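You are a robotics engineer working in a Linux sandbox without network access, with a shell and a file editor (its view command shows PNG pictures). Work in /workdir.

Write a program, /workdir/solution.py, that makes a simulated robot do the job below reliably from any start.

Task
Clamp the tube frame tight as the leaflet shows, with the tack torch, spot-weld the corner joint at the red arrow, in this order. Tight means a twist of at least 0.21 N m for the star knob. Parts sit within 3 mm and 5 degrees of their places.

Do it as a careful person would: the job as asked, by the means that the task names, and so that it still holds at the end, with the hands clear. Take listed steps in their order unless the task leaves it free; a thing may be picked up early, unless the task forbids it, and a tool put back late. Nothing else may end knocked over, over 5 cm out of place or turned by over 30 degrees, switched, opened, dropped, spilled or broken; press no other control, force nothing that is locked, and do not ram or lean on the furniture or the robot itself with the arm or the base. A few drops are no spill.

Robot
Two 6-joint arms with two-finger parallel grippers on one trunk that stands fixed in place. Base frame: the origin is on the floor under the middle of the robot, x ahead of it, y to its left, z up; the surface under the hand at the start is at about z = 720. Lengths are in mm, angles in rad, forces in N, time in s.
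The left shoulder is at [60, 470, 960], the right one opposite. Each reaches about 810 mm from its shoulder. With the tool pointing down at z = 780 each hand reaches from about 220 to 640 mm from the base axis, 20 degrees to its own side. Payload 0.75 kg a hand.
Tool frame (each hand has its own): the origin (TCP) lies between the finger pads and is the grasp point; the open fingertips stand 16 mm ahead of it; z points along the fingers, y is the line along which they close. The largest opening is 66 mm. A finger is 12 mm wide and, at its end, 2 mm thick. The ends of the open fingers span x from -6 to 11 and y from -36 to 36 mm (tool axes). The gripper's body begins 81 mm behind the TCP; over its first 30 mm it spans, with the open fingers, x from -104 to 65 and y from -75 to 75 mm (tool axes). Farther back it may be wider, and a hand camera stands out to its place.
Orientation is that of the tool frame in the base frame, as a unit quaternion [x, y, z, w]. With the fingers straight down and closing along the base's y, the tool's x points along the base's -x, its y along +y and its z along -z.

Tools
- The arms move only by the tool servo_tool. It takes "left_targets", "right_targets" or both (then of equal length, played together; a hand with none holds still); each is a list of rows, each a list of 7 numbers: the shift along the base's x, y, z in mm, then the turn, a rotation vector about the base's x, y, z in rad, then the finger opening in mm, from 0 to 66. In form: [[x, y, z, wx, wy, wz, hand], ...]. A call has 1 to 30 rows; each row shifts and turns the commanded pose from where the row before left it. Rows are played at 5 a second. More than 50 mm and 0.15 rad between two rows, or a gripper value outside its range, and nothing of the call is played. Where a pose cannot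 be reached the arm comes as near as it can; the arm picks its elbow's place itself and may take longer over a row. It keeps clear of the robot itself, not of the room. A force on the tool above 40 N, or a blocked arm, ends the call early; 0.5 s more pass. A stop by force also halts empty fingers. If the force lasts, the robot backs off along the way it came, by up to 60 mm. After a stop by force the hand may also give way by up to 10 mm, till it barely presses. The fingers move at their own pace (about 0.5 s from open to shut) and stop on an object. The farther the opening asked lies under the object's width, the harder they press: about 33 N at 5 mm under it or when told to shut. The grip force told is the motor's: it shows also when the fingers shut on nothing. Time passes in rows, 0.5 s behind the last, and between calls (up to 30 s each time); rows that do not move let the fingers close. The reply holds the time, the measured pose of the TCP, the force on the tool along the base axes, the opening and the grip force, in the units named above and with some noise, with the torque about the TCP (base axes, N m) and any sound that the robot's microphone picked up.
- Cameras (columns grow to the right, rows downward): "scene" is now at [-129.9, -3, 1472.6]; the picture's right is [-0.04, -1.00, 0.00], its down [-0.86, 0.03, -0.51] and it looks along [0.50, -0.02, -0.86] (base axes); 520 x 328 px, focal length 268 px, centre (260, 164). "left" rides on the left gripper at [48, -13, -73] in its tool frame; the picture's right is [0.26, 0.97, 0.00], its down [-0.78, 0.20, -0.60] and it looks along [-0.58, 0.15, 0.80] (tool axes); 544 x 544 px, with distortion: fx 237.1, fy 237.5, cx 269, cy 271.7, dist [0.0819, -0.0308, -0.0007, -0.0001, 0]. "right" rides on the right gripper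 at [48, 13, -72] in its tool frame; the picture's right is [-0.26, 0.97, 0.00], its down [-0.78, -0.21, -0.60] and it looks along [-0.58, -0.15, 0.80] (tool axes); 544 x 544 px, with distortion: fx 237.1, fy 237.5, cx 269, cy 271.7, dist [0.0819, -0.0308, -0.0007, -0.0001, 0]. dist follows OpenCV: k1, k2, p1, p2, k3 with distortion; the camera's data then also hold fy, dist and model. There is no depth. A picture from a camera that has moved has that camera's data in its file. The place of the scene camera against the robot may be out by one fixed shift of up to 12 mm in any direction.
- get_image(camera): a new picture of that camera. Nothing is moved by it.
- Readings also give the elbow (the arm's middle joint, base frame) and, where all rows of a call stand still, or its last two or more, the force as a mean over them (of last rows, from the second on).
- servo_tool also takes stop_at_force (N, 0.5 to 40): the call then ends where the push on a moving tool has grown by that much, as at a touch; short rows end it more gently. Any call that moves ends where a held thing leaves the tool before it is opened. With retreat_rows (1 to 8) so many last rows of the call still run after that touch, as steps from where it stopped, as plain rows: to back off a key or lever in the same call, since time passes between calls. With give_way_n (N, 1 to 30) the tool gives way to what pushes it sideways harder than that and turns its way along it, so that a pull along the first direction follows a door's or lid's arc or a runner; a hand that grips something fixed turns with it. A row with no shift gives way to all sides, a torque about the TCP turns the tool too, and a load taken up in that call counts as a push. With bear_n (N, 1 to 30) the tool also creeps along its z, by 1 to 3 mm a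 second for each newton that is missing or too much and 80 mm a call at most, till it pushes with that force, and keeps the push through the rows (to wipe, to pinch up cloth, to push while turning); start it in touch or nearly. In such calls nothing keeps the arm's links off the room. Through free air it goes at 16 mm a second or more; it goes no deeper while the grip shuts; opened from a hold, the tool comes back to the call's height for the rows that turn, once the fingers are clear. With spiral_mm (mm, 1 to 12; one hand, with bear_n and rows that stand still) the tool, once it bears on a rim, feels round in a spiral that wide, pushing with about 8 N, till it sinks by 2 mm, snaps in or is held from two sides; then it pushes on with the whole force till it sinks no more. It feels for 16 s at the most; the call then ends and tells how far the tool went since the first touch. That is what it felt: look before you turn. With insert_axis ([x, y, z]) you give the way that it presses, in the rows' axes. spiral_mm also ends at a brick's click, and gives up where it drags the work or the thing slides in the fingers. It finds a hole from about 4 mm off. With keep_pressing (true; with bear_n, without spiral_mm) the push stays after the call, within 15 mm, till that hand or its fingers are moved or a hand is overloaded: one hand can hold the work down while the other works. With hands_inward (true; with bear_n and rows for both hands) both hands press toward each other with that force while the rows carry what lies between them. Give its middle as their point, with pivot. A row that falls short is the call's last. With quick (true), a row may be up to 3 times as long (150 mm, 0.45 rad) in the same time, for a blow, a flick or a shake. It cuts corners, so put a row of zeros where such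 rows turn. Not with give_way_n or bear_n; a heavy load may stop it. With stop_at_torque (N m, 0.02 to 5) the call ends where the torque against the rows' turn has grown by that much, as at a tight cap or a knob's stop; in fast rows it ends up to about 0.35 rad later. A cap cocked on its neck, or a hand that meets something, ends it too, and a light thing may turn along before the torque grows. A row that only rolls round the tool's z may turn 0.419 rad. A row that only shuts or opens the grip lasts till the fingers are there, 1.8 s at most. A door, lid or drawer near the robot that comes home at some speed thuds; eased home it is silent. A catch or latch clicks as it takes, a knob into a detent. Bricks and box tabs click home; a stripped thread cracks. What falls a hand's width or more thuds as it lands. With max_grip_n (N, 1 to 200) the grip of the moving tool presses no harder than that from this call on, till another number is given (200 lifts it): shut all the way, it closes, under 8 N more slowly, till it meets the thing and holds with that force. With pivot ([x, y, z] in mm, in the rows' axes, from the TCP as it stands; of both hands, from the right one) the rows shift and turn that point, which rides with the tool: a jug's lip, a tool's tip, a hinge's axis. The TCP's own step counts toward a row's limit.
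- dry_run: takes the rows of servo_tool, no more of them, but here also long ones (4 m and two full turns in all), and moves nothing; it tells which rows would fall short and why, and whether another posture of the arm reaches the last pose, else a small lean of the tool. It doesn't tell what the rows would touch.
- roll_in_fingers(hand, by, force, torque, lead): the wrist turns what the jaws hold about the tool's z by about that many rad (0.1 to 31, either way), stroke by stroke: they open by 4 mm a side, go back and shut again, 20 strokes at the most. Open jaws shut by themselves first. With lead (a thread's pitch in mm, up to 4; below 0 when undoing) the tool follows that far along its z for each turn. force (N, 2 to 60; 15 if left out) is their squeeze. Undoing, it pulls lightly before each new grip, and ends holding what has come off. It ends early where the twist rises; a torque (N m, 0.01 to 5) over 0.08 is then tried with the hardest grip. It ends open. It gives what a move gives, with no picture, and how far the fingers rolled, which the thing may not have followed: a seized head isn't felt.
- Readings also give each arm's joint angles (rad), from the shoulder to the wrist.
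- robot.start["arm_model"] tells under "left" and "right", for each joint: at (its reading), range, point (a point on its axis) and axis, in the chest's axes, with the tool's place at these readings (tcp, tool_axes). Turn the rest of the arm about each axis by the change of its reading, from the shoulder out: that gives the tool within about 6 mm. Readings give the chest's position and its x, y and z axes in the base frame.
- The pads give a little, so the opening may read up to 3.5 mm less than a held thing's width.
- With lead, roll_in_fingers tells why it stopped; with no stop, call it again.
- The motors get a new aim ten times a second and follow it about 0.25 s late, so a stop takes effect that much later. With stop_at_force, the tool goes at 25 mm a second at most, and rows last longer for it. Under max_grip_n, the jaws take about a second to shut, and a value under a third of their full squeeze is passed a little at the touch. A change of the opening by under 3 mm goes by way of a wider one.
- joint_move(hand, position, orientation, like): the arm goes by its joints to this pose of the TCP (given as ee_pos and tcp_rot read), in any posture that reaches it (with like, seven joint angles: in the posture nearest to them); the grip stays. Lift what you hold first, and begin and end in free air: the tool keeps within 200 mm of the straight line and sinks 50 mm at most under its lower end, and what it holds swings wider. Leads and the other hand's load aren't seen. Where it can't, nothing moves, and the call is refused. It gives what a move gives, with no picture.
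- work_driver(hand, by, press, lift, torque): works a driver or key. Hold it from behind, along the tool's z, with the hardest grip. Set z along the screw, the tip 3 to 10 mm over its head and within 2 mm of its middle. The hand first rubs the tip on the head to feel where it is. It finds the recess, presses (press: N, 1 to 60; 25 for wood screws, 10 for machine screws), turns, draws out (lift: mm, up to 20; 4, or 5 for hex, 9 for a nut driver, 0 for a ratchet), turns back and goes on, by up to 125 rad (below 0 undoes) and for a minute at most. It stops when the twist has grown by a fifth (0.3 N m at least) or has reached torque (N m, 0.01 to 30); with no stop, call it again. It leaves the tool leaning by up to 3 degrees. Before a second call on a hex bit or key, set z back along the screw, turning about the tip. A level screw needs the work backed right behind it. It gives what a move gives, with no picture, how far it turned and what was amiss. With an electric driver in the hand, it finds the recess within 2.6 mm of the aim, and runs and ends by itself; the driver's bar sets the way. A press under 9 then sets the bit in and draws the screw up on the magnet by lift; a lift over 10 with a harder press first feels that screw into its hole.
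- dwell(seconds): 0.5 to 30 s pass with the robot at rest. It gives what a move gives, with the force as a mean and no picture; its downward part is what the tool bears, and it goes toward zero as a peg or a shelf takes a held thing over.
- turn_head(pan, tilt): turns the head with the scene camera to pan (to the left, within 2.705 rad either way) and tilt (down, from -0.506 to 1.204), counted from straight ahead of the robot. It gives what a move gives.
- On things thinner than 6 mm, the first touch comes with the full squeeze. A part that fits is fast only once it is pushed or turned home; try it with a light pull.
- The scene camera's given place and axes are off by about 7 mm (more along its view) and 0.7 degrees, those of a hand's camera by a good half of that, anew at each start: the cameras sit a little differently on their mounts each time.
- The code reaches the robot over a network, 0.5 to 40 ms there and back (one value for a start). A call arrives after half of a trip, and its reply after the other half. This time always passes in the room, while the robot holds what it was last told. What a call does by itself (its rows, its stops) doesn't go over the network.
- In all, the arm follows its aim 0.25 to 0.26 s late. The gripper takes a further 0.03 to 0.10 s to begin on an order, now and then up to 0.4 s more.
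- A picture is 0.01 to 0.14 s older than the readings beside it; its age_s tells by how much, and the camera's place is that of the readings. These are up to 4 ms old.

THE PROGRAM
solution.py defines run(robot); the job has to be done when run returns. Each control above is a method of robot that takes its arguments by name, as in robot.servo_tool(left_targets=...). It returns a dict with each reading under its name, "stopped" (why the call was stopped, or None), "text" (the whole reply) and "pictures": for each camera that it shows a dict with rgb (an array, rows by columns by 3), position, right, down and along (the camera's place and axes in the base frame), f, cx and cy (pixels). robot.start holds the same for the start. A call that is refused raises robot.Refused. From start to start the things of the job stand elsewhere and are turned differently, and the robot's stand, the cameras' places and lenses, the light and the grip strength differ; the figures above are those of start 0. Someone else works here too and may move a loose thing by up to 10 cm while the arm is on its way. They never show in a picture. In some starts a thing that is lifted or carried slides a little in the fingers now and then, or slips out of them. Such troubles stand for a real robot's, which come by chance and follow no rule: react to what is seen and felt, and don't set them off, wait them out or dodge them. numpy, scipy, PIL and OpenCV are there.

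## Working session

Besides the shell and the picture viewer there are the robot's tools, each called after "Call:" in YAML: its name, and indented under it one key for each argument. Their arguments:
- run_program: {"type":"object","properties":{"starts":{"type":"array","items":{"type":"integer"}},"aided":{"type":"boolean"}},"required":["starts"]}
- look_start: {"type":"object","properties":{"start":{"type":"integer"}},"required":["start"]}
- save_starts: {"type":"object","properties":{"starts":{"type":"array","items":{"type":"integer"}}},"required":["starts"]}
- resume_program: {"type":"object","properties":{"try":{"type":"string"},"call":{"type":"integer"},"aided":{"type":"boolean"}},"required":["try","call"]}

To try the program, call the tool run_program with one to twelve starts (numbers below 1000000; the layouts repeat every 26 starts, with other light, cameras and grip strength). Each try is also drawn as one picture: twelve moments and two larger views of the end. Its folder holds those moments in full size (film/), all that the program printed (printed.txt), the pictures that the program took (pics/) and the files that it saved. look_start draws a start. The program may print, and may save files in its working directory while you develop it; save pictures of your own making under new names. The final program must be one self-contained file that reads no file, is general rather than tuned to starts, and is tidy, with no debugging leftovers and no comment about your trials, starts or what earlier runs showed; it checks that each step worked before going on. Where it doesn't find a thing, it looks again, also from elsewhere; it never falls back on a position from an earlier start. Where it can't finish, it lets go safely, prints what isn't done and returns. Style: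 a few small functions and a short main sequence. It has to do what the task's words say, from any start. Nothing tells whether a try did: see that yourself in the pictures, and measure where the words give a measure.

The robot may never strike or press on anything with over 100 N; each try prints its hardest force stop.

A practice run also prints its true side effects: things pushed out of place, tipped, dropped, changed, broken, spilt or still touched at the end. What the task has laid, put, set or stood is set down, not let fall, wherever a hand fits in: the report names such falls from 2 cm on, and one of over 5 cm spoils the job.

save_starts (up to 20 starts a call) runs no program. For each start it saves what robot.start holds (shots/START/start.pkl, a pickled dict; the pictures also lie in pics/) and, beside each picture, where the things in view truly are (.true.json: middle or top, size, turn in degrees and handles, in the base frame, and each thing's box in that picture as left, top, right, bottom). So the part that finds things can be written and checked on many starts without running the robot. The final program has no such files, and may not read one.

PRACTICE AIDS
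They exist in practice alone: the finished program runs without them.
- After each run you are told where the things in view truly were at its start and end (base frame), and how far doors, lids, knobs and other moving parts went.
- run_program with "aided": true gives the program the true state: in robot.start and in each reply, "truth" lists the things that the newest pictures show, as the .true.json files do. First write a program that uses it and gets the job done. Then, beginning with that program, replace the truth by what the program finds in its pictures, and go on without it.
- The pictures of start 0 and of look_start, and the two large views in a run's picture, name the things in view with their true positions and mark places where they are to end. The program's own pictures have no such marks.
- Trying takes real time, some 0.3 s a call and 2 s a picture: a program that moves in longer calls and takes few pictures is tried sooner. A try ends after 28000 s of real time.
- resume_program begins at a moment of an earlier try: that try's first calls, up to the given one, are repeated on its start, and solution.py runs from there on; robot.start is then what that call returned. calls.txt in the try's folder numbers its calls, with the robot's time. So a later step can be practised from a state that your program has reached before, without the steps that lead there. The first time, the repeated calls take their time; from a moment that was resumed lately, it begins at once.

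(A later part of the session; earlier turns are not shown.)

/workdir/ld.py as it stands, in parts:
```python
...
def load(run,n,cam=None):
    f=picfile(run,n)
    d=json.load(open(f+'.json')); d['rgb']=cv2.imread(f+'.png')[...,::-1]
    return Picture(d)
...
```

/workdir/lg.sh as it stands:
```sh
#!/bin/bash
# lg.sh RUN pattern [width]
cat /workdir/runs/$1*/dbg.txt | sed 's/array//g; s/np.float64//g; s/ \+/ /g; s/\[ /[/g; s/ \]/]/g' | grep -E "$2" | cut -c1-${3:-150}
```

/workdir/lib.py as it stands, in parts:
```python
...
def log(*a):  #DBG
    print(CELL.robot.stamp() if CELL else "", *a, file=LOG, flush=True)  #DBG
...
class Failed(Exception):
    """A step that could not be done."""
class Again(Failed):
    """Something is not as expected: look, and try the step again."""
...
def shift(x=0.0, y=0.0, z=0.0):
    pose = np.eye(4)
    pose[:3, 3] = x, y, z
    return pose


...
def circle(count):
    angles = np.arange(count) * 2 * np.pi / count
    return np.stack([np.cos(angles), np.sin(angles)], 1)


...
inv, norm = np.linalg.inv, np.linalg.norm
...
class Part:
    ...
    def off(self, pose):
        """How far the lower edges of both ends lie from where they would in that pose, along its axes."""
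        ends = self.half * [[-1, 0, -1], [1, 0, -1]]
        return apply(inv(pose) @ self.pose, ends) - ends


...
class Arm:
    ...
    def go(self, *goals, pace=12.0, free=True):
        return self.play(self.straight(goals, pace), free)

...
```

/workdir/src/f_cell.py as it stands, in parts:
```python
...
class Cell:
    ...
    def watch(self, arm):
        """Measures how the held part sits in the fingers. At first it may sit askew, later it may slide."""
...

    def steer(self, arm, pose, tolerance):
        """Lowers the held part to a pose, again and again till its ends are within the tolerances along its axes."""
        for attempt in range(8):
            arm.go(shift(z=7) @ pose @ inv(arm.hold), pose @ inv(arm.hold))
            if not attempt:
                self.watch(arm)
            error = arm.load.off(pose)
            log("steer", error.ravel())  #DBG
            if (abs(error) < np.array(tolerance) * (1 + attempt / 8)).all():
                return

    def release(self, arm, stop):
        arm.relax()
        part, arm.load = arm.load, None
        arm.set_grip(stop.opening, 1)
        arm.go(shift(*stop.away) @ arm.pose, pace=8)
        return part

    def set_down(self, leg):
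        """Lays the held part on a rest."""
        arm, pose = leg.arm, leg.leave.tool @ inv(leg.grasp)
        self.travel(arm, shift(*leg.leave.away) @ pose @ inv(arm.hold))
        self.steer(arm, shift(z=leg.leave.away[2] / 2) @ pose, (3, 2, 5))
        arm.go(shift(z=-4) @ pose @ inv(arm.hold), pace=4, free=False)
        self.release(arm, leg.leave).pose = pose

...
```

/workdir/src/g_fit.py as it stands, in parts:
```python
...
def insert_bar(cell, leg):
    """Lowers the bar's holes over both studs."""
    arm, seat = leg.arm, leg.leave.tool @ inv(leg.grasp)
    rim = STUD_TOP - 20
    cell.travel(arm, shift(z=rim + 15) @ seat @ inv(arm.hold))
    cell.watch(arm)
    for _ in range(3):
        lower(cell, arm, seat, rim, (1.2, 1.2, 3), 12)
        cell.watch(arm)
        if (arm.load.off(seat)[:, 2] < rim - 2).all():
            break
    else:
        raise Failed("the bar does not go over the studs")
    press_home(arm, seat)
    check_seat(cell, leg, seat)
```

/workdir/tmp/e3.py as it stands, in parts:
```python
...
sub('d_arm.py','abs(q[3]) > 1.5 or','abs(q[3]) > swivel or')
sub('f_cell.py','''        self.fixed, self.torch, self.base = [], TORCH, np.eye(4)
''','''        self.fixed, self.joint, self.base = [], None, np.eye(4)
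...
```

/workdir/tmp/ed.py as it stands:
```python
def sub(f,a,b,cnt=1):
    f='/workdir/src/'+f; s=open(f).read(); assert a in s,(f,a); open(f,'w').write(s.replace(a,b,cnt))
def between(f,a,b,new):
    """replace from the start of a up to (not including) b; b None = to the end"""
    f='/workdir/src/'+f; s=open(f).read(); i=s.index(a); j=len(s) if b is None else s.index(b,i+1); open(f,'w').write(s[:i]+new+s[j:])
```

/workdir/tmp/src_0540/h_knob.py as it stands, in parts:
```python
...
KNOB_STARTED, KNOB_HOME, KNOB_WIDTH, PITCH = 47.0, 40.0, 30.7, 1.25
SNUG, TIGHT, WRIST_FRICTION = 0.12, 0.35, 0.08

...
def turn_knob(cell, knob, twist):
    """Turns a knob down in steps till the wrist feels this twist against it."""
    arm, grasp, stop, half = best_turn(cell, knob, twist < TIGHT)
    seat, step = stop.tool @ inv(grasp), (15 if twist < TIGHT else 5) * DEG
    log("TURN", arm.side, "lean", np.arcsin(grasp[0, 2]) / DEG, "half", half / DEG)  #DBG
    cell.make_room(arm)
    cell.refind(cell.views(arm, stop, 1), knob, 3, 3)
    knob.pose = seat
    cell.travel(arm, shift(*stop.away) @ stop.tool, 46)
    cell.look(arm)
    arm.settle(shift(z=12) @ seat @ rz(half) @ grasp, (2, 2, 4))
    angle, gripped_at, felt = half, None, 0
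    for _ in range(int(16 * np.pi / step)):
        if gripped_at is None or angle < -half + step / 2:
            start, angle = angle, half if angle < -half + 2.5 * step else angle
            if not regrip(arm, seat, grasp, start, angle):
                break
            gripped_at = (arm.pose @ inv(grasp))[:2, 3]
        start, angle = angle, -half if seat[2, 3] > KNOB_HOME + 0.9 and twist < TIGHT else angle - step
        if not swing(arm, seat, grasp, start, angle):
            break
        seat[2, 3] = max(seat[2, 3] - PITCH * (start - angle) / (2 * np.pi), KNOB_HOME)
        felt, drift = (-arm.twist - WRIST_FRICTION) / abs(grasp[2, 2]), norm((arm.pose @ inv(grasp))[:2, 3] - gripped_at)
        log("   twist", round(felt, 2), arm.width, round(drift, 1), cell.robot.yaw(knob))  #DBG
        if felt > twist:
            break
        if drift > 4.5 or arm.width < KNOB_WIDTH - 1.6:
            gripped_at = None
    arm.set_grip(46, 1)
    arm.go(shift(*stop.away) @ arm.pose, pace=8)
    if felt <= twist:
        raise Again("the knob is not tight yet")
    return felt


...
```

```bash
cd /workdir/tmp && python3 - <<'E'
from ed import *
between('f_cell.py','    def steer(self','    def release','''    def steer(self, arm, pose, tolerance, limit=10.0):
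        """Lowers the held part to a pose, again and again till its ends are within the tolerances along its axes."""
        for attempt in range(8):
            arm.go(shift(z=7) @ pose @ inv(arm.hold), pose @ inv(arm.hold))
            if not attempt:
                self.watch(arm)
            error = abs(arm.load.off(pose))
            log("steer", arm.load.off(pose).ravel())  #DBG
            if (error < np.array(tolerance) * (1 + attempt / 8)).all():
                return
            if attempt > 2 and error.max() > limit:
                raise Again(f"the {arm.load.kind} does not get to its place as it is held")

''')
sub('f_cell.py','@ pose, (3, 2, 5))','@ pose, (3, 2, 5), np.inf)')
sub('g_fit.py','''        raise Failed("the bar does not go over the studs")
''','''        raise Again("the bar does not go over the studs")
    for attempt in range(12):
        arm.go(seat @ shift(*6 * min(attempt, 1) * circle(7)[3 * attempt % 7]) @ inv(arm.hold), pace=2, free=False)
        log("wiggled", arm.load.off(seat).ravel())  #DBG
        if arm.load.off(seat)[:, 2].mean() < 4:
            break
''')
sub('g_fit.py','''"""Lowers the bar's holes over both studs."""''','''"""Lowers the bar's holes over both studs, and wiggles it where it catches on them."""''')
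sub('h_knob.py','''    angle, gripped_at, felt = half, None, 0
    for _ in range(int(16 * np.pi / step)):''','''    angle, gripped_at, reached = half, None, False
    for count in range(int(16 * np.pi / step)):''')
sub('h_knob.py','''        if felt > twist:
            break
''','''        reached = felt > twist * max(1 - count / 100, LEAST_SHARE)
        if reached:
            break
''')
sub('h_knob.py','    if felt <= twist:','    if not reached:')
sub('h_knob.py','SNUG, TIGHT, WRIST_FRICTION = 0.12, 0.35, 0.08','SNUG, TIGHT, LEAST_SHARE, WRIST_FRICTION = 0.12, 0.35, 0.8, 0.08')
sub('h_knob.py','''till the wrist feels this twist against it."""''','''till the wrist feels this twist against it; where the fingers slip first, a bit less."""''')
E
cd .. && python3 build.py
```

```text
1681 lines
```

Call:
run_program:
  starts: [27,28,29,33,35,43,42,32]
  aided: true

```text
start 27: the program ran to its end; ended at 757 s after 483 calls; force stops 0; side effects: none; picture: runs/051_start27/film.png
truly, at the start (base frame, mm): long tube middle [450.0, 229.0, 730.0], turned 2.0 degrees; long tube middle [428.0, 274.0, 730.0], turned 0.0 degrees; cross tube middle [337.0, 326.0, 730.0], turned 4.0 degrees; cross tube middle [610.0, 323.0, 730.0], turned -7.0 degrees; cross tube middle [348.0, 381.0, 730.0], turned 6.0 degrees; cross tube middle [535.0, 375.0, 730.0], turned 0.0 degrees; short tube middle [325.0, -265.0, 730.0], turned -20.0 degrees; short tube middle [334.0, -401.0, 730.0], turned 177.0 degrees; short tube middle [427.0, -265.0, 730.0], turned -13.0 degrees; short tube middle [336.0, -335.0, 730.0], turned 150.0 degrees; short tube middle [623.0, -135.0, 730.0], turned -10.0 degrees; short tube middle [651.0, -263.0, 730.0], turned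 109.0 degrees; clamp bar middle [510.0, 449.0, 725.0], turned -7.0 degrees; star knob middle [262.0, -103.0, 730.0], turned -55.0 degrees; star knob middle [343.0, -493.0, 730.0], turned -118.0 degrees; tack torch middle [447.0, -430.0, 800.0], turned 180.0 degrees
truly, at the end (base frame, mm): long tube middle [325.0, -10.0, 742.0], turned -90.0 degrees; long tube middle [505.0, -10.0, 742.0], turned 90.0 degrees; cross tube middle [415.0, -160.0, 742.0], turned -180.0 degrees; cross tube middle [416.0, -60.0, 742.0], turned 0.0 degrees; cross tube middle [415.0, 140.0, 742.0], turned 0.0 degrees; cross tube middle [416.0, 40.0, 742.0], turned 0.0 degrees; short tube middle [380.0, 90.0, 742.0], turned -90.0 degrees; short tube middle [380.0, -11.0, 742.0], turned -90.0 degrees; short tube middle [450.0, -111.0, 742.0], turned 90.0 degrees; short tube middle [380.0, -111.0, 742.0], turned -90.0 degrees; short tube middle [450.0, 90.0, 742.0], turned 90.0 degrees; short tube middle [450.0, -10.0, 742.0], turned 90.0 degrees; clamp bar middle [510.0, 449.0, 725.0], turned -7.0 degrees; star knob middle [262.0, -103.0, 730.0], turned -55.0 degrees; star knob middle [343.0, -493.0, 730.0], turned -118.0 degrees; tack torch middle [447.0, -430.0, 800.0], turned 180.0 degrees
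Looking again: the cross tube is not where it was.
Looking again: the cross tube is not where it was.
Looking again: the cross tube is not where it was.
Looking again: the cross tube is not where it was.
Looking again: the cross tube is not where it was.
Looking again: the cross tube is not where it was.
Looking again: the cross tube is not where it was.
Looking again: the short tube is not where it was.
Looking again: no clamp bar is within reach.
Looking again: no clamp bar is within reach.
Looking again: no clamp bar is within reach.
Looking again: no clamp bar is within reach.
Looking again: no clamp bar is within reach.
Looking again: no clamp bar is within reach.
Looking again: no clamp bar is within reach.
Looking again: no clamp bar is within reach.
Looking again: no clamp bar is within reach.
Looking again: no clamp bar is within reach.
Stopped, as too many troubles. Not done: lay bar, tighten knobs, tack joint
real 669 s

start 28: the program ran to its end; ended at 1031 s after 574 calls; force stops 0; side effects: none; picture: runs/051_start28/film.png
truly, at the start (base frame, mm): long tube middle [497.0, 259.0, 730.0], turned 0.0 degrees; long tube middle [540.0, 304.0, 730.0], turned 2.0 degrees; cross tube middle [402.0, 361.0, 730.0], turned 0.0 degrees; cross tube middle [637.0, 356.0, 730.0], turned 5.0 degrees; cross tube middle [385.0, 430.0, 730.0], turned 8.0 degrees; cross tube middle [612.0, 412.0, 730.0], turned 0.0 degrees; short tube middle [347.0, -236.0, 730.0], turned -137.0 degrees; short tube middle [396.0, -395.0, 730.0], turned 87.0 degrees; short tube middle [471.0, -174.0, 730.0], turned 9.0 degrees; short tube middle [447.0, -265.0, 730.0], turned 6.0 degrees; short tube middle [671.0, -113.0, 730.0], turned 16.0 degrees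; short tube middle [699.0, -190.0, 730.0], turned -17.0 degrees; clamp bar middle [488.0, 537.0, 725.0], turned 162.0 degrees; star knob middle [660.0, -257.0, 730.0], turned 4.0 degrees; star knob middle [604.0, -288.0, 730.0], turned 144.0 degrees; tack torch middle [498.0, -380.0, 800.0], turned -180.0 degrees
truly, at the end (base frame, mm): long tube middle [375.0, 40.0, 742.0], turned -90.0 degrees; long tube middle [555.0, 41.0, 742.0], turned -90.0 degrees; cross tube middle [465.0, -110.0, 742.0], turned -180.0 degrees; cross tube middle [466.0, 191.0, 742.0], turned 0.0 degrees; cross tube middle [466.0, -10.0, 742.0], turned -180.0 degrees; cross tube middle [465.0, 91.0, 742.0], turned 0.0 degrees; short tube middle [430.0, -61.0, 742.0], turned 90.0 degrees; short tube middle [396.0, -395.0, 730.0], turned 87.0 degrees; short tube middle [430.0, 141.0, 742.0], turned -90.0 degrees; short tube middle [500.0, -61.0, 742.0], turned -90.0 degrees; short tube middle [500.0, 141.0, 742.0], turned -90.0 degrees; short tube middle [503.0, 40.0, 745.0], turned 90.0 degrees; clamp bar middle [488.0, 537.0, 725.0], turned 162.0 degrees; star knob middle [660.0, -257.0, 730.0], turned 4.0 degrees; star knob middle [604.0, -288.0, 730.0], turned 144.0 degrees; tack torch middle [498.0, -380.0, 800.0], turned -180.0 degrees
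Looking again: the cross tube is not where it was.
Looking again: the fingers did not get down to the cross tube.
Looking again: the cross tube slipped out.
Looking again: the short tube slipped out.
Looking again: the short tube is not in its seat.
Looking again: the short tube is not in its seat.
Looking again: the fingers missed the short tube.
Looking again: the short tube is not in its seat.
Looking again: no short tube is within reach.
Looking again: no short tube is within reach.
Looking again: no short tube is within reach.
Looking again: no short tube is within reach.
Looking again: no short tube is within reach.
Looking again: no short tube is within reach.
Looking again: no short tube is within reach.
Stopped, as too many troubles. Not done: lay tubes, lay bar, tighten knobs, tack joint
real 946 s

start 29: the program ran to its end; ended at 939 s after 606 calls; force stops 0; side effects: none; picture: runs/051_start29/film.png
truly, at the start (base frame, mm): long tube middle [440.0, 219.0, 730.0], turned -176.0 degrees; long tube middle [504.0, 281.0, 730.0], turned 3.0 degrees; cross tube middle [396.0, 327.0, 730.0], turned 1.0 degrees; cross tube middle [585.0, 325.0, 730.0], turned 0.0 degrees; cross tube middle [408.0, 395.0, 730.0], turned -11.0 degrees; cross tube middle [621.0, 384.0, 730.0], turned -16.0 degrees; short tube middle [345.0, -224.0, 730.0], turned -9.0 degrees; short tube middle [351.0, -279.0, 730.0], turned 5.0 degrees; short tube middle [478.0, -248.0, 730.0], turned -167.0 degrees; short tube middle [455.0, -306.0, 730.0], turned -4.0 degrees; short tube middle [654.0, -238.0, 730.0], turned 15.0 degrees; short tube middle [608.0, -362.0, 730.0], turned -103.0 degrees; clamp bar middle [517.0, 487.0, 725.0], turned 14.0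 degrees; star knob middle [414.0, -394.0, 730.0], turned -14.0 degrees; star knob middle [543.0, -320.0, 730.0], turned 67.0 degrees; tack torch middle [498.0, -430.0, 800.0], turned -180.0 degrees
truly, at the end (base frame, mm): long tube middle [375.0, -9.0, 742.0], turned -90.0 degrees; long tube middle [555.0, -9.0, 742.0], turned -90.0 degrees; cross tube middle [466.0, -160.0, 742.0], turned 180.0 degrees; cross tube middle [466.0, 141.0, 742.0], turned 0.0 degrees; cross tube middle [465.0, -60.0, 742.0], turned -180.0 degrees; cross tube middle [466.0, 41.0, 742.0], turned 0.0 degrees; short tube middle [430.0, 91.0, 742.0], turned -90.0 degrees; short tube middle [430.0, -111.0, 742.0], turned -90.0 degrees; short tube middle [500.0, 91.0, 742.0], turned -90.0 degrees; short tube middle [500.0, -10.0, 742.0], turned -90.0 degrees; short tube middle [500.0, -111.0, 742.0], turned 90.0 degrees; short tube middle [430.0, -9.0, 742.0], turned 90.0 degrees; clamp bar middle [517.0, 487.0, 725.0], turned 14.0 degrees; star knob middle [414.0, -394.0, 730.0], turned -14.0 degrees; star knob middle [543.0, -320.0, 730.0], turned 67.0 degrees; tack torch middle [498.0, -430.0, 800.0], turned -180.0 degrees
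Looking again: the cross tube is not in its seat.
Looking again: the short tube is not in its seat.
Looking again: the short tube is not where it was.
Looking again: no clamp bar is within reach.
Looking again: no clamp bar is within reach.
Looking again: no clamp bar is within reach.
Looking again: no clamp bar is within reach.
Looking again: no clamp bar is within reach.
Looking again: no clamp bar is within reach.
Looking again: no clamp bar is within reach.
Looking again: no clamp bar is within reach.
Looking again: no clamp bar is within reach.
Looking again: no clamp bar is within reach.
Stopped, as too many troubles. Not done: lay bar, tighten knobs, tack joint
real 809 s

start 33: the program ran to its end; ended at 1673 s after 918 calls; force stops 0; side effects: none; picture: runs/051_start33/film.png
truly, at the start (base frame, mm): long tube middle [600.0, 210.0, 730.0], turned -173.0 degrees; long tube middle [548.0, 280.0, 730.0], turned 2.0 degrees; cross tube middle [421.0, 336.0, 730.0], turned -2.0 degrees; cross tube middle [621.0, 335.0, 730.0], turned 3.0 degrees; cross tube middle [427.0, 394.0, 730.0], turned -2.0 degrees; cross tube middle [650.0, 377.0, 730.0], turned -1.0 degrees; short tube middle [386.0, -216.0, 730.0], turned -4.0 degrees; short tube middle [427.0, -274.0, 730.0], turned -9.0 degrees; short tube middle [533.0, -259.0, 730.0], turned 175.0 degrees; short tube middle [490.0, -339.0, 730.0], turned 152.0 degrees; short tube middle [684.0, -232.0, 730.0], turned -28.0 degrees; short tube middle [639.0, -333.0, 730.0], turned -28.0 degrees; clamp bar middle [589.0, 503.0, 725.0], turned -157.0 degrees; star knob middle [454.0, -415.0, 730.0], turned -165.0 degrees; star knob middle [384.0, -366.0, 730.0], turned -161.0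 degrees; tack torch middle [547.0, -430.0, 800.0], turned 180.0 degrees
truly, at the end (base frame, mm): long tube middle [425.0, -10.0, 742.0], turned 90.0 degrees; long tube middle [605.0, -10.0, 742.0], turned -90.0 degrees; cross tube middle [516.0, -160.0, 742.0], turned -180.0 degrees; cross tube middle [514.0, 140.0, 742.0], turned 0.0 degrees; cross tube middle [515.0, 40.0, 742.0], turned 0.0 degrees; cross tube middle [514.0, -60.0, 742.0], turned -180.0 degrees; short tube middle [480.0, 91.0, 742.0], turned 90.0 degrees; short tube middle [480.0, -111.0, 742.0], turned 90.0 degrees; short tube middle [550.0, -111.0, 742.0], turned -90.0 degrees; short tube middle [480.0, -11.0, 742.0], turned -90.0 degrees; short tube middle [550.0, 91.0, 742.0], turned -90.0 degrees; short tube middle [550.0, -10.0, 742.0], turned 90.0 degrees; clamp bar middle [515.0, -10.0, 757.0], turned 90.0 degrees; star knob middle [515.0, -110.0, 772.0], turned 81.0 degrees; star knob middle [515.0, 90.0, 772.0], turned -66.0 degrees; tack torch middle [548.0, -431.0, 800.0], turned 180.0 degrees
Looking again: the short tube slipped out.
The knob is tight at 0.35 N m.
The knob is tight at 0.35 N m.
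real 1463 s

start 35: the program ran to its end; ended at 233 s after 81 calls; force stops 0; side effects: none; picture: runs/051_start35/film.png
truly, at the start (base frame, mm): long tube middle [508.0, 164.0, 730.0], turned 1.0 degrees; long tube middle [533.0, 214.0, 730.0], turned -3.0 degrees; cross tube middle [429.0, 267.0, 730.0], turned 3.0 degrees; cross tube middle [658.0, 269.0, 730.0], turned 0.0 degrees; cross tube middle [446.0, 329.0, 730.0], turned -4.0 degrees; cross tube middle [634.0, 329.0, 730.0], turned 11.0 degrees; short tube middle [354.0, -167.0, 730.0], turned 86.0 degrees; short tube middle [410.0, -345.0, 730.0], turned 0.0 degrees; short tube middle [533.0, -293.0, 730.0], turned 0.0 degrees; short tube middle [442.0, -408.0, 730.0], turned 52.0 degrees; short tube middle [693.0, -269.0, 730.0], turned 22.0 degrees; short tube middle [621.0, -386.0, 730.0], turned 7.0 degrees; clamp bar middle [587.0, 415.0, 725.0], turned 9.0 degrees; star knob middle [521.0, -372.0, 730.0], turned -69.0 degrees; star knob middle [462.0, -492.0, 730.0], turned -112.0 degrees; tack torch middle [547.0, -480.0, 800.0], turned 180.0 degrees
truly, at the end (base frame, mm): long tube middle [506.0, 192.0, 730.0], turned -3.0 degrees; long tube middle [533.0, 215.0, 730.0], turned -3.0 degrees; cross tube middle [429.0, 267.0, 730.0], turned 3.0 degrees; cross tube middle [658.0, 269.0, 730.0], turned 0.0 degrees; cross tube middle [446.0, 329.0, 730.0], turned -4.0 degrees; cross tube middle [634.0, 329.0, 730.0], turned 11.0 degrees; short tube middle [354.0, -167.0, 730.0], turned 86.0 degrees; short tube middle [410.0, -345.0, 730.0], turned 0.0 degrees; short tube middle [533.0, -293.0, 730.0], turned 0.0 degrees; short tube middle [442.0, -408.0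, 730.0], turned 52.0 degrees; short tube middle [693.0, -269.0, 730.0], turned 22.0 degrees; short tube middle [621.0, -386.0, 730.0], turned 7.0 degrees; clamp bar middle [587.0, 415.0, 725.0], turned 9.0 degrees; star knob middle [521.0, -372.0, 730.0], turned -69.0 degrees; star knob middle [462.0, -492.0, 730.0], turned -112.0 degrees; tack torch middle [547.0, -480.0, 800.0], turned 180.0 degrees
Looking again: the long tube slipped out.
Looking again: no long tube is within reach.
Looking again: no long tube is within reach.
Looking again: no long tube is within reach.
Looking again: no long tube is within reach.
Looking again: no long tube is within reach.
Looking again: no long tube is within reach.
Looking again: no long tube is within reach.
Looking again: no long tube is within reach.
Looking again: no long tube is within reach.
Stopped, as too many troubles. Not done: lay tubes, lay bar, tighten knobs, tack joint
real 275 s

start 43: the program ran to its end; ended at 1637 s after 933 calls; force stops 0; side effects: none; picture: runs/051_start43/film.png
truly, at the start (base frame, mm): long tube middle [517.0, 115.0, 730.0], turned -8.0 degrees; long tube middle [520.0, 181.0, 730.0], turned 0.0 degrees; cross tube middle [445.0, 225.0, 730.0], turned 0.0 degrees; cross tube middle [666.0, 231.0, 730.0], turned -7.0 degrees; cross tube middle [460.0, 273.0, 730.0], turned 0.0 degrees; cross tube middle [635.0, 275.0, 730.0], turned 0.0 degrees; short tube middle [418.0, -358.0, 730.0], turned -29.0 degrees; short tube middle [422.0, -439.0, 730.0], turned -176.0 degrees; short tube middle [532.0, -330.0, 730.0], turned -10.0 degrees; short tube middle [542.0, -387.0, 730.0], turned -9.0 degrees; short tube middle [694.0, -353.0, 730.0], turned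 -71.0 degrees; short tube middle [641.0, -459.0, 730.0], turned 73.0 degrees; clamp bar middle [616.0, 379.0, 725.0], turned 165.0 degrees; star knob middle [492.0, -624.0, 730.0], turned -93.0 degrees; tack torch middle [547.0, -530.0, 800.0], turned 180.0 degrees; frame jig middle [515.0, -110.0, 746.0], turned -90.0 degrees
truly, at the end (base frame, mm): long tube middle [425.0, -110.0, 742.0], turned -90.0 degrees; long tube middle [605.0, -110.0, 742.0], turned -90.0 degrees; cross tube middle [515.0, -260.0, 742.0], turned -180.0 degrees; cross tube middle [515.0, -160.0, 742.0], turned -180.0 degrees; cross tube middle [516.0, 40.0, 742.0], turned 0.0 degrees; cross tube middle [515.0, -60.0, 742.0], turned -180.0 degrees; short tube middle [480.0, -9.0, 742.0], turned -90.0 degrees; short tube middle [480.0, -210.0, 742.0], turned -90.0 degrees; short tube middle [550.0, -9.0, 742.0], turned 90.0 degrees; short tube middle [550.0, -210.0, 742.0], turned -90.0 degrees; short tube middle [550.0, -110.0, 742.0], turned 90.0 degrees; short tube middle [480.0, -111.0, 742.0], turned -90.0 degrees; clamp bar middle [514.0, -111.0, 757.0], turned -90.0 degrees; star knob middle [515.0, -210.0, 772.0], turned -49.0 degrees; star knob middle [515.0, -10.0, 772.0], turned -58.0 degrees; tack torch middle [548.0, -531.0, 800.0], turned -179.0 degrees
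Looking again: the cross tube is not where it was.
Looking again: the clamp bar is not where it was.
The knob is tight at 0.39 N m.
The knob is tight at 0.36 N m.
real 1480 s

start 42: the program ran to its end; ended at 902 s after 571 calls; force stops 0; side effects: none; picture: runs/051_start42/film.png
truly, at the start (base frame, mm): long tube middle [465.0, 276.0, 730.0], turned 0.0 degrees; long tube middle [417.0, 336.0, 730.0], turned 0.0 degrees; cross tube middle [345.0, 374.0, 730.0], turned -1.0 degrees; cross tube middle [562.0, 406.0, 730.0], turned 3.0 degrees; cross tube middle [362.0, 416.0, 730.0], turned 1.0 degrees; cross tube middle [541.0, 481.0, 730.0], turned -5.0 degrees; short tube middle [281.0, -161.0, 730.0], turned 179.0 degrees; short tube middle [289.0, -230.0, 730.0], turned -91.0 degrees; short tube middle [377.0, -239.0, 730.0], turned 13.0 degrees; short tube middle [329.0, -383.0, 730.0], turned 26.0 degrees; short tube middle [409.0, -184.0, 730.0], turned 11.0 degrees; short tube middle [572.0, -234.0, 730.0], turned -40.0 degrees; clamp bar middle [426.0, 572.0, 725.0], turned 163.0 degrees; star knob middle [315.0, -487.0, 730.0], turned 71.0 degrees; star knob middle [630.0, -162.0, 730.0], turned 101.0 degrees; tack torch middle [447.0, -380.0, 800.0], turned 180.0 degrees
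truly, at the end (base frame, mm): long tube middle [325.0, 40.0, 742.0], turned -90.0 degrees; long tube middle [505.0, 40.0, 742.0], turned 90.0 degrees; cross tube middle [415.0, -110.0, 742.0], turned 180.0 degrees; cross tube middle [415.0, -10.0, 742.0], turned 0.0 degrees; cross tube middle [449.0, 275.0, 738.0], turned 90.0 degrees; cross tube middle [416.0, 90.0, 742.0], turned 0.0 degrees; short tube middle [453.0, 148.0, 762.0], turned 87.0 degrees; short tube middle [289.0, -230.0, 730.0], turned -91.0 degrees; short tube middle [377.0, -239.0, 730.0], turned 13.0 degrees; short tube middle [329.0, -383.0, 730.0], turned 26.0 degrees; short tube middle [450.0, 141.0, 742.0], turned -90.0 degrees; short tube middle [572.0, -234.0, 730.0], turned -40.0 degrees; clamp bar middle [426.0, 572.0, 725.0], turned 163.0 degrees; star knob middle [315.0, -487.0, 730.0], turned 71.0 degrees; star knob middle [630.0, -162.0, 730.0], turned 101.0 degrees; tack torch middle [447.0, -380.0, 800.0], turned 180.0 degrees
Looking again: the cross tube slipped out.
Looking again: the short tube is not in its seat.
Looking again: the short tube is not where it was.
Looking again: the short tube is not in its seat.
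Looking again: the short tube is not in its seat.
Looking again: the short tube is not where it was.
Looking again: the short tube is not where it was.
Looking again: the short tube is not in its seat.
Looking again: the short tube is not where it was.
Looking again: the short tube is not where it was.
Looking again: the short tube is not where it was.
Stopped, as too many troubles. Not done: lay tubes, lay bar, tighten knobs, tack joint
real 795 s

start 32: the program ran to its end; ended at 1501 s after 887 calls; force stops 1, the hardest at 40 N; side effects: none; picture: runs/051_start32/film.png
truly, at the start (base frame, mm): long tube middle [503.0, 176.0, 730.0], turned 4.0 degrees; long tube middle [492.0, 228.0, 730.0], turned 2.0 degrees; cross tube middle [371.0, 286.0, 730.0], turned 0.0 degrees; cross tube middle [573.0, 275.0, 730.0], turned -2.0 degrees; cross tube middle [401.0, 348.0, 730.0], turned -7.0 degrees; cross tube middle [585.0, 325.0, 730.0], turned 0.0 degrees; short tube middle [316.0, -281.0, 730.0], turned -16.0 degrees; short tube middle [397.0, -375.0, 730.0], turned 18.0 degrees; short tube middle [471.0, -262.0, 730.0], turned -1.0 degrees; short tube middle [493.0, -373.0, 730.0], turned -94.0 degrees; short tube middle [689.0, -179.0, 730.0], turned -2.0 degrees; short tube middle [674.0, -332.0, 730.0], turned -147.0 degrees; clamp bar middle [474.0, 406.0, 725.0], turned 3.0 degrees; star knob middle [355.0, -474.0, 730.0], turned 170.0 degrees; star knob middle [396.0, -277.0, 730.0], turned 164.0 degrees; tack torch middle [497.0, -480.0, 800.0], turned 180.0 degrees
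truly, at the end (base frame, mm): long tube middle [375.0, -60.0, 742.0], turned 90.0 degrees; long tube middle [555.0, -60.0, 742.0], turned -90.0 degrees; cross tube middle [465.0, 90.0, 742.0], turned 0.0 degrees; cross tube middle [465.0, -210.0, 742.0], turned 180.0 degrees; cross tube middle [464.0, -10.0, 742.0], turned -180.0 degrees; cross tube middle [465.0, -110.0, 742.0], turned 180.0 degrees; short tube middle [430.0, -160.0, 742.0], turned 90.0 degrees; short tube middle [430.0, -60.0, 742.0], turned 90.0 degrees; short tube middle [430.0, 41.0, 742.0], turned -90.0 degrees; short tube middle [500.0, -160.0, 742.0], turned 90.0 degrees; short tube middle [500.0, 41.0, 742.0], turned 90.0 degrees; short tube middle [500.0, -60.0, 742.0], turned -90.0 degrees; clamp bar middle [465.0, -60.0, 757.0], turned 90.0 degrees; star knob middle [465.0, -160.0, 772.0], turned -113.0 degrees; star knob middle [465.0, 40.0, 772.0], turned 134.0 degrees; tack torch middle [498.0, -480.0, 800.0], turned 180.0 degrees
The knob is tight at 0.40 N m.
The knob is tight at 0.36 N m.
real 1342 s
```

```bash
cd /workdir; ls -la --time-style=full-iso runs/051*/printed.txt runs/051*/solution.py | cut -c30-
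```

```text
5 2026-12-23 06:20:39.293833843 +0000 runs/051_start27/printed.txt
6 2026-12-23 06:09:28.306958698 +0000 runs/051_start27/solution.py
0 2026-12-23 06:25:15.917847068 +0000 runs/051_start28/printed.txt
6 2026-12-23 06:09:27.999932251 +0000 runs/051_start28/solution.py
8 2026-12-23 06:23:50.905843004 +0000 runs/051_start29/printed.txt
6 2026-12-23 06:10:21.126663696 +0000 runs/051_start29/solution.py
4 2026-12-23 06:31:52.149866010 +0000 runs/051_start32/printed.txt
6 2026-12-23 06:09:28.177375215 +0000 runs/051_start32/solution.py
7 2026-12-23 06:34:41.853874123 +0000 runs/051_start33/printed.txt
6 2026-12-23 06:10:17.362466066 +0000 runs/051_start33/solution.py
5 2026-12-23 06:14:54.334085466 +0000 runs/051_start35/printed.txt
6 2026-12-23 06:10:18.604188227 +0000 runs/051_start35/solution.py
7 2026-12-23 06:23:35.341842260 +0000 runs/051_start42/printed.txt
6 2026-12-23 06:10:19.356791658 +0000 runs/051_start42/solution.py
5 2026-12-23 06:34:10.077872604 +0000 runs/051_start43/printed.txt
6 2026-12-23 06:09:28.988046883 +0000 runs/051_start43/solution.py
```

```bash
cd /workdir && ./lg.sh 051_start27 "AGAIN|survey|LEG|cut|refind cross tube 0\.[0-4]|refind short tube 0\.[0-4]" 420 | awk '!/survey/ || !s[substr($0,index($0,"survey"),60)]++' | head -60
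```

```text
[4 4s] survey [('lon', 34, 240, -2, 2, 1.0), ('lon', 12, 284, -2, 179, 1.0), ('cro', 119, 385, -2, -1, 1.0), ('cro', -67, 392, -2, 6, 1.0), ('cro', -78, 337, -2, 4, 1.0), ('cro', 189, 334, -2, 173, 1.0), ('sho', 206, -125, -2, 171, 1.0), ('sho', 11, -256, -2, 167, 1.0), ('sho', -89, -256, -2, 160, 1.0), ('sho', -79, -326, -2, 150, 1.0), ('sho', -81, -393, -2, 177, 1.0), ('sho', 235, -252, -2, 108, 0.9)]
[64 120s] LEG long tube [-90. 0.] from [34. 240. -2.] left s 0.0 lean 0.0 cost [1.45 0.19 1.17] True
[89 156s] LEG long tube [90. 0.] from [12. 284. -2.] left s 0.0 lean -28.0 cost [3.86 0.09 1.93] True
[131 209s] LEG cross tube [0. -150.] from [-78. 337. -2.] left s -20.0 lean 0.0 cost [13.78 0.14 2.21] [-58. 0. 17.8]
[149 240s] LEG cross tube [0. -150.] from [-58. 0. 18.] right s -20.0 lean 0.0 cost [4.09 2.21 1.2] True
[176 283s] LEG cross tube [0. 150.] from [-67. 392. -2.] left s -20.0 lean -10.0 cost [1.96 0.09 1.19] True
[202 317s] LEG cross tube [0. -50.] from [189. 334. -2.] left s -20.0 lean 24.0 cost [6.03 0.16 2.36] True
[206 324s] refind cross tube 0.0 (108, 100, 16, 0) [-0. 0.02 -0. 0. 0. -0.08] T-err [-9.14 1.18 -0.] yaw -0.0 tilt 0/0.0
[206 324s] AGAIN the cross tube is not where it was
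[208 327s] survey [('cro', 119, 385, -2, 179, 1.0), ('cro', 189, 334, -2, 173, 1.0), ('sho', 206, -125, -2, 171, 1.0), ('sho', 11, -256, -2, 167, 1.0), ('sho', -89, -256, -2, 160, 1.0), ('sho', -79, -326, -2, 150, 1.0), ('sho', -81, -393, -2, 177, 0.9), ('sho', 235, -252, -2, 108, 0.9)]
[208 327s] LEG cross tube [0. -50.] from [189. 334. -2.] left s -20.0 lean 24.0 cost [6.03 0.16 2.36] True
[212 335s] refind cross tube 0.0 (145, 136, 16, 0) [0. -0.08 -0. 0. 0. -0.1] T-err [-8.83 1.2 -0.] yaw -0.0 tilt 0/0.0
[212 335s] AGAIN the cross tube is not where it was
[214 338s] LEG cross tube [0. -50.] from [189. 334. -2.] left s -20.0 lean 24.0 cost [6.03 0.16 2.36] True
[218 346s] refind cross tube 0.0 (162, 153, 16, 0) [0. 0.41 -0. 0. 0. -0.04] T-err [-8.81 0.88 -0.] yaw 0.0 tilt 0/0.0
[218 346s] AGAIN the cross tube is not where it was
[220 350s] LEG cross tube [0. -50.] from [189. 334. -2.] left s -20.0 lean 24.0 cost [6.03 0.16 2.36] True
[222 356s] refind cross tube 0.26 (162, 156, 16, 3) [-2.06 0.16 0. 0. 0. 0.19] T-err [-3.82 0.54 -0.] yaw 0.1 tilt 0/0.0
[222 356s] AGAIN the cross tube is not where it was
[224 359s] LEG cross tube [0. -50.] from [189. 334. -2.] left s -20.0 lean 24.0 cost [6.03 0.16 2.36] True
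[228 367s] refind cross tube 0.0 (108, 97, 16, 0) [-0. 0.11 -0. 0. 0. -0.04] T-err [-8.9 1.06 -0.] yaw 0.0 tilt 0/0.0
[228 367s] AGAIN the cross tube is not where it was
[230 370s] LEG cross tube [0. -50.] from [189. 334. -2.] left s -20.0 lean 24.0 cost [6.03 0.16 2.36] True
[234 378s] refind cross tube 0.0 (162, 152, 16, 0) [0. -0.16 -0. -0. 0. -0.06] T-err [-9.04 1.2 -0.] yaw 0.0 tilt 0/0.0
[234 378s] AGAIN the cross tube is not where it was
[236 382s] LEG cross tube [0. -50.] from [189. 334. -2.] left s -20.0 lean 24.0 cost [6.03 0.16 2.36] True
[240 390s] refind cross tube 0.0 (162, 147, 16, 0) [-0. -0.05 -0. 0. 0. -0.07] T-err [-9.02 1.16 -0.] yaw 0.0 tilt 0/0.0
[240 390s] AGAIN the cross tube is not where it was
[242 393s] survey [('cro', 119, 385, -2, -1, 1.0), ('cro', 189, 334, -2, 173, 1.0), ('sho', 206, -125, -2, 171, 1.0), ('sho', 11, -256, -2, 167, 1.0), ('sho', -89, -256, -2, 160, 1.0), ('sho', -79, -326, -2, 150, 1.0), ('sho', -81, -393, -2, 177, 1.0), ('sho', 235, -253, -2, 108, 0.9)]
[242 393s] LEG cross tube [0. -50.] from [189. 334. -2.] left s -20.0 lean 24.0 cost [6.03 0.16 2.36] True
[267 426s] LEG cross tube [0. 50.] from [119. 385. -2.] left s -20.0 lean 0.0 cost [1.99 0.08 1.23] True
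[290 458s] LEG short tube [35. 100.] from [206. -125. -2.] right s 0.0 lean -36.0 cost [6.19 0.39 2.47] True
[320 511s] LEG short tube [-35. 100.] from [11. -256. -2.] right s 12.0 lean -20.0 cost [3.39 0.12 2.31] True
[324 519s] refind short tube 0.0 (81, 81, 16, 16) [-0. 0. 0. 0. -0. 0.] T-err [-3.02 76.68 -0.] yaw -2.9 tilt 0/0.0
[324 519s] AGAIN the short tube is not where it was
[326 523s] survey [('sho', 14, -333, -2, 168, 1.0), ('sho', -89, -256, -2, 160, 1.0), ('sho', -79, -326, -2, 150, 1.0), ('sho', -81, -393, -2, 177, 1.0), ('sho', 235, -252, -2, 109, 0.9)]
[326 523s] LEG short tube [-35. 100.] from [-89. -256. -2.] right s 12.0 lean -20.0 cost [3.4 0.13 2.31] True
[350 558s] LEG short tube [35. -100.] from [14. -333. -2.] right s 12.0 lean -20.0 cost [3.43 0.41 2.06] True
[378 610s] LEG short tube [-35. -100.] from [-79. -326. -2.] right s -12.0 lean 12.0 cost [4.26 0.3 2.78] True
[401 645s] LEG short tube [35. 0.] from [235. -252. -2.] right s 0.0 lean -10.0 cost [6.64 4.87 1.68] True
[427 682s] LEG short tube [-35. 0.] from [-81. -393. -2.] right s -24.0 lean 24.0 cost [16.96 6.24 0.28] [-28. 0. 17.8]
[446 713s] LEG short tube [-35. 0.] from [-28. 0. 18.] right s 0.0 lean 0.0 cost [1.62 0.29 1.24] True
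[473 749s] AGAIN no clamp bar is within reach
[475 754s] survey []
[475 754s] AGAIN no clamp bar is within reach
[476 754s] AGAIN no clamp bar is within reach
[477 754s] AGAIN no clamp bar is within reach
[478 754s] AGAIN no clamp bar is within reach
[479 754s] AGAIN no clamp bar is within reach
[480 754s] AGAIN no clamp bar is within reach
[481 754s] AGAIN no clamp bar is within reach
[482 754s] AGAIN no clamp bar is within reach
[483 754s] AGAIN no clamp bar is within reach
```

View /workdir/runs/051_start27/film.png

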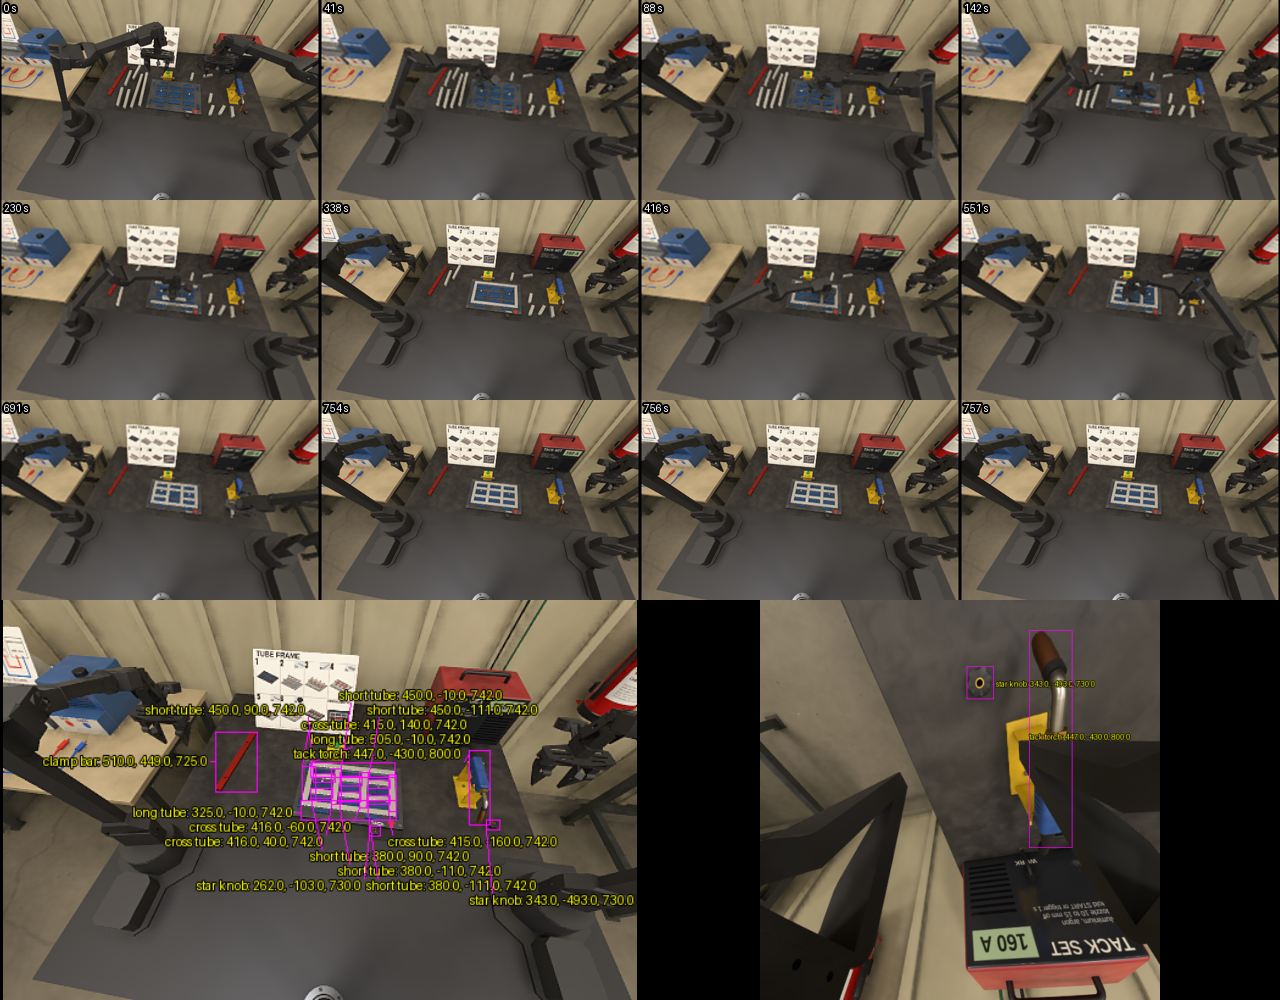

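```bash
cd /workdir && ./lg.sh 051_start28 "AGAIN|survey|LEG|cut|refind.* tube 0\.[0-4]|check" 230 | awk '!/survey/ || !s[substr($0,index($0,"survey"),60)]++' | grep -v "check 0.84" | cut -c1-230; echo; ./lg.sh 051_start29 "AGAIN|survey|cut|refind.* tube 0\.[0-4]" 130 | uniq -f2| head -20
```

```text
[4 4s] survey [('lon', 76, 265, -2, 2, 1.0), ('lon', 32, 220, -2, 0, 1.0), ('cro', 172, 317, -2, 6, 1.0), ('cro', -62, 321, -2, 0, 1.0), ('sho', 232, -228, -2, 163, 1.0), ('sho', 205, -153, -2, 16, 1.0), ('sho', 5, -214, -2, 9, 1.
[62 118s] LEG long tube [-90. 0.] from [32. 220. -2.] left s 0.0 lean 0.0 cost [1.45 0.18 1.19] True
[88 154s] LEG long tube [90. 0.] from [76. 265. -2.] left s 25.0 lean -28.0 cost [6.24 0.32 2.85] True
[113 198s] LEG cross tube [0. -150.] from [-62. 321. -2.] left s -20.0 lean -10.0 cost [9.66 0.08 0.19] [-165. 0. -2.]
[130 227s] LEG cross tube [0. -150.] from [-165. 0. -2.] right s -20.0 lean 0.0 cost [2.06 0.18 1.2] True
[135 240s] refind cross tube 0.0 (108, 63, 16, 0) [0.01 5.68 0. -0. -0. -0.7] T-err [-0.36 -64.22 -0.] yaw -0.4 tilt 0/0.0
[135 240s] AGAIN the cross tube is not where it was
[137 246s] survey [('cro', 172, 317, -2, 6, 1.0), ('cro', -155, 61, -2, 90, 1.0), ('sho', 232, -228, -2, 163, 1.0), ('sho', 205, -153, -2, 16, 1.0), ('sho', 5, -214, -2, 9, 1.0), ('sho', -19, -305, -2, 6, 1.0), ('sho', -118, -277,
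[137 246s] LEG cross tube [0. -150.] from [-155. 61. -2.] right s -40.0 lean 12.0 cost [8.19 3.59 1.23] True
[145 262s] AGAIN the fingers did not get down to the cross tube
[147 267s] survey [('cro', 172, 317, -2, 5, 1.0), ('sho', 232, -228, -2, 163, 1.0), ('sho', 205, -153, -2, 16, 1.0), ('sho', 5, -214, -2, 9, 1.0), ('sho', -19, -305, -2, 6, 1.0), ('sho', -117, -277, -2, 43, 1.0), ('cro', -157, 56,
[147 267s] LEG cross tube [0. -150.] from [-157. 56. -2.] right s -20.0 lean 12.0 cost [4.88 2.06 1.22] True
[173 307s] LEG cross tube [0. 150.] from [172. 317. -2.] left s -20.0 lean -10.0 cost [2.79 0.94 1.17] True
[183 328s] AGAIN the cross tube slipped out
[186 336s] survey [('cro', 173, 310, -2, 4, 1.0), ('sho', 232, -228, -2, 163, 1.0), ('sho', 205, -153, -2, 16, 1.0), ('sho', 5, -214, -2, 9, 1.0), ('sho', -19, -305, -2, 5, 1.0), ('sho', -117, -277, -2, 43, 1.0), ('cro', 148, 373,
[186 336s] LEG cross tube [0. 150.] from [173. 310. -2.] left s -20.0 lean 12.0 cost [2.91 0.1 1.21] True
[219 380s] LEG cross tube [0. -50.] from [-79. 391. -2.] left s -20.0 lean -28.0 cost [4.63 0.06 2.14] True
[246 418s] check 0.83 (304, 251, 0, 0) [-0.02 -0.22 -0.86 -0.02 -0.52 -1.1] T-err [-1. -0.63 -0.98] yaw -0.1 tilt 0/0.1
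[246 418s] LEG cross tube [0. 50.] from [148. 373. -2.] left s -20.0 lean 0.0 cost [1.96 0.07 1.21] True
[271 455s] LEG short tube [35. 100.] from [205. -153. -2.] right s 24.0 lean -36.0 cost [13.37 0.56 0.57] [-165. 80. -2.]
[291 503s] LEG short tube [35. 100.] from [-165. 80. -2.] left s 12.0 lean -20.0 cost [3.21 0.21 2.04] True
[320 554s] check 0.8 (135, 108, 0, 0) [0.04 0.11 -1.42 0.04 0.57 -1.12] T-err [-0.34 1. -1.27] yaw 0.3 tilt 0/0.2
[320 554s] LEG short tube [-35. 100.] from [5. -214. -2.] right s -24.0 lean 0.0 cost [11.34 0.4 0.18] [-165. 0. -2.]
[331 581s] cut short right stopped in row 14 (right hand): the held thing left the tool; the commanded pose is now the measured one t: 581.0
[331 581s] AGAIN the short tube slipped out
[335 588s] survey [('sho', 232, -228, -2, 163, 1.0), ('sho', -117, -277, -2, 43, 1.0), ('sho', 3, -277, -2, 1, 1.0), ('sho', -19, -305, -2, 5, 1.0), ('cro', -10, -50, 30, 0, 0.7), ('sho', 162, 79, -2, 91, 0.7), ('sho', 73, 115, 30
[335 588s] LEG short tube [-35. 100.] from [3. -277. -2.] right s 24.0 lean -20.0 cost [15.5 4.1 0.54] [-165. 80. -2.]
[354 624s] LEG short tube [-35. 100.] from [-165. 80. -2.] left s 12.0 lean -20.0 cost [3.12 0.21 1.95] True
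[398 693s] LEG short tube [35. -100.] from [-19. -305. -2.] right s 12.0 lean -20.0 cost [3.22 0.18 2.09] True
[425 734s] check 0.6 (135, 81, 0, 0) [0. -3. -7.2 0. -3.09 -7.19] T-err [-5.05 -1. -10.19] yaw -0.1 tilt 31/0.0
[425 734s] AGAIN the short tube is not in its seat
[427 739s] survey [('sho', 232, -228, -2, 163, 1.0), ('sho', -118, -277, -2, 43, 1.0), ('sho', 32, -98, 18, 89, 1.0)]
[427 739s] LEG short tube [35. -100.] from [32. -98. 18.] right s -24.0 lean 12.0 cost [11.97 1.73 8.53] True
[452 776s] LEG short tube [-35. -100.] from [-118. -277. -2.] right s 12.0 lean -20.0 cost [3.08 0.06 2.07] True
[489 833s] LEG short tube [35. 0.] from [232. -228. -2.] right s 12.0 lean -36.0 cost [12.78 4.12 5.14] True
[518 894s] check 0.77 (115, 88, 0, 0) [-0.26 -4.81 1.45 -0.31 -3.23 -0.83] T-err [-5.02 -1. -2.69] yaw 0.1 tilt 31/1.7
[518 894s] AGAIN the short tube is not in its seat
[520 899s] survey [('lon', -102, -5, 30, 90, 0.7), ('sho', 73, 115, 30, 91, 0.7)]
[520 899s] LEG short tube [35. 0.] from [31. -0. 10.] left s 12.0 lean -20.0 cost [3.6 1.17 1.47] True
[534 921s] AGAIN the fingers missed the short tube
[536 926s] survey [('sho', 36, 1, 10, 89, 1.0), ('cla', 24, 497, -7, 162, 0.6)]
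[536 926s] LEG short tube [35. 0.] from [36. 1. 10.] left s 12.0 lean -20.0 cost [3.91 1.48 1.47] True
[566 966s] check 0.6 (135, 81, 0, 0) [0.05 2.33 -8.94 0.05 2.43 -8.58] T-err [-5.38 0. -11.76] yaw 0.1 tilt 36/0.3
[566 966s] AGAIN the short tube is not in its seat
[568 972s] survey [('sho', 31, 0, 18, 91, 1.0), ('lon', -102, -5, 30, 90, 0.7), ('sho', 73, 115, 30, 90, 0.7)]
[568 972s] AGAIN no short tube is within reach
[569 972s] AGAIN no short tube is within reach
[570 972s] AGAIN no short tube is within reach
[571 972s] AGAIN no short tube is within reach
[572 972s] AGAIN no short tube is within reach
[573 972s] AGAIN no short tube is within reach
[574 972s] AGAIN no short tube is within reach

[4 4s] survey [('lon', 39, 291, -2, 3, 1.0), ('lon', -25, 229, -2, 4, 1.0), ('cro', 120, 335, -2, 0, 1.0), ('cro', -69, 337, -2, 1
[50 98s] survey [('lon', 39, 291, -2, 3, 1.0), ('lon', -25, 229, -2, 4, 1.0), ('cro', 120, 335, -2, 0, 1.0), ('cro', -69, 337, -2,
[261 426s] AGAIN the cross tube is not in its seat
[263 430s] survey [('sho', 144, -352, -2, 77, 1.0), ('sho', 13, -239, -2, 13, 1.0), ('sho', -9, -297, -2, 175, 1.0), ('sho', -120,
[466 735s] AGAIN the short tube is not in its seat
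[468 740s] survey [('sho', 144, -352, -2, 78, 1.0), ('sho', -9, -297, -2, 175, 1.0), ('sho', -113, -270, -2, 5, 1.0)]
[550 860s] refind short tube 0.0 (54, 50, 16, 0) [0.38 0.34 -0. 0. -0. -0.07] T-err [-1.67 0.1 -0.] yaw -0.4 tilt 0/0.0
[550 860s] AGAIN the short tube is not where it was
[552 864s] survey [('sho', 144, -352, -2, 78, 1.0)]
[596 930s] AGAIN no clamp bar is within reach
[598 935s] survey []
[598 935s] AGAIN no clamp bar is within reach
[599 935s] survey []
[599 935s] AGAIN no clamp bar is within reach
[600 935s] survey []
[600 935s] AGAIN no clamp bar is within reach
[601 935s] survey []
[601 935s] AGAIN no clamp bar is within reach
[602 935s] survey []
[602 935s] AGAIN no clamp bar is within reach
```

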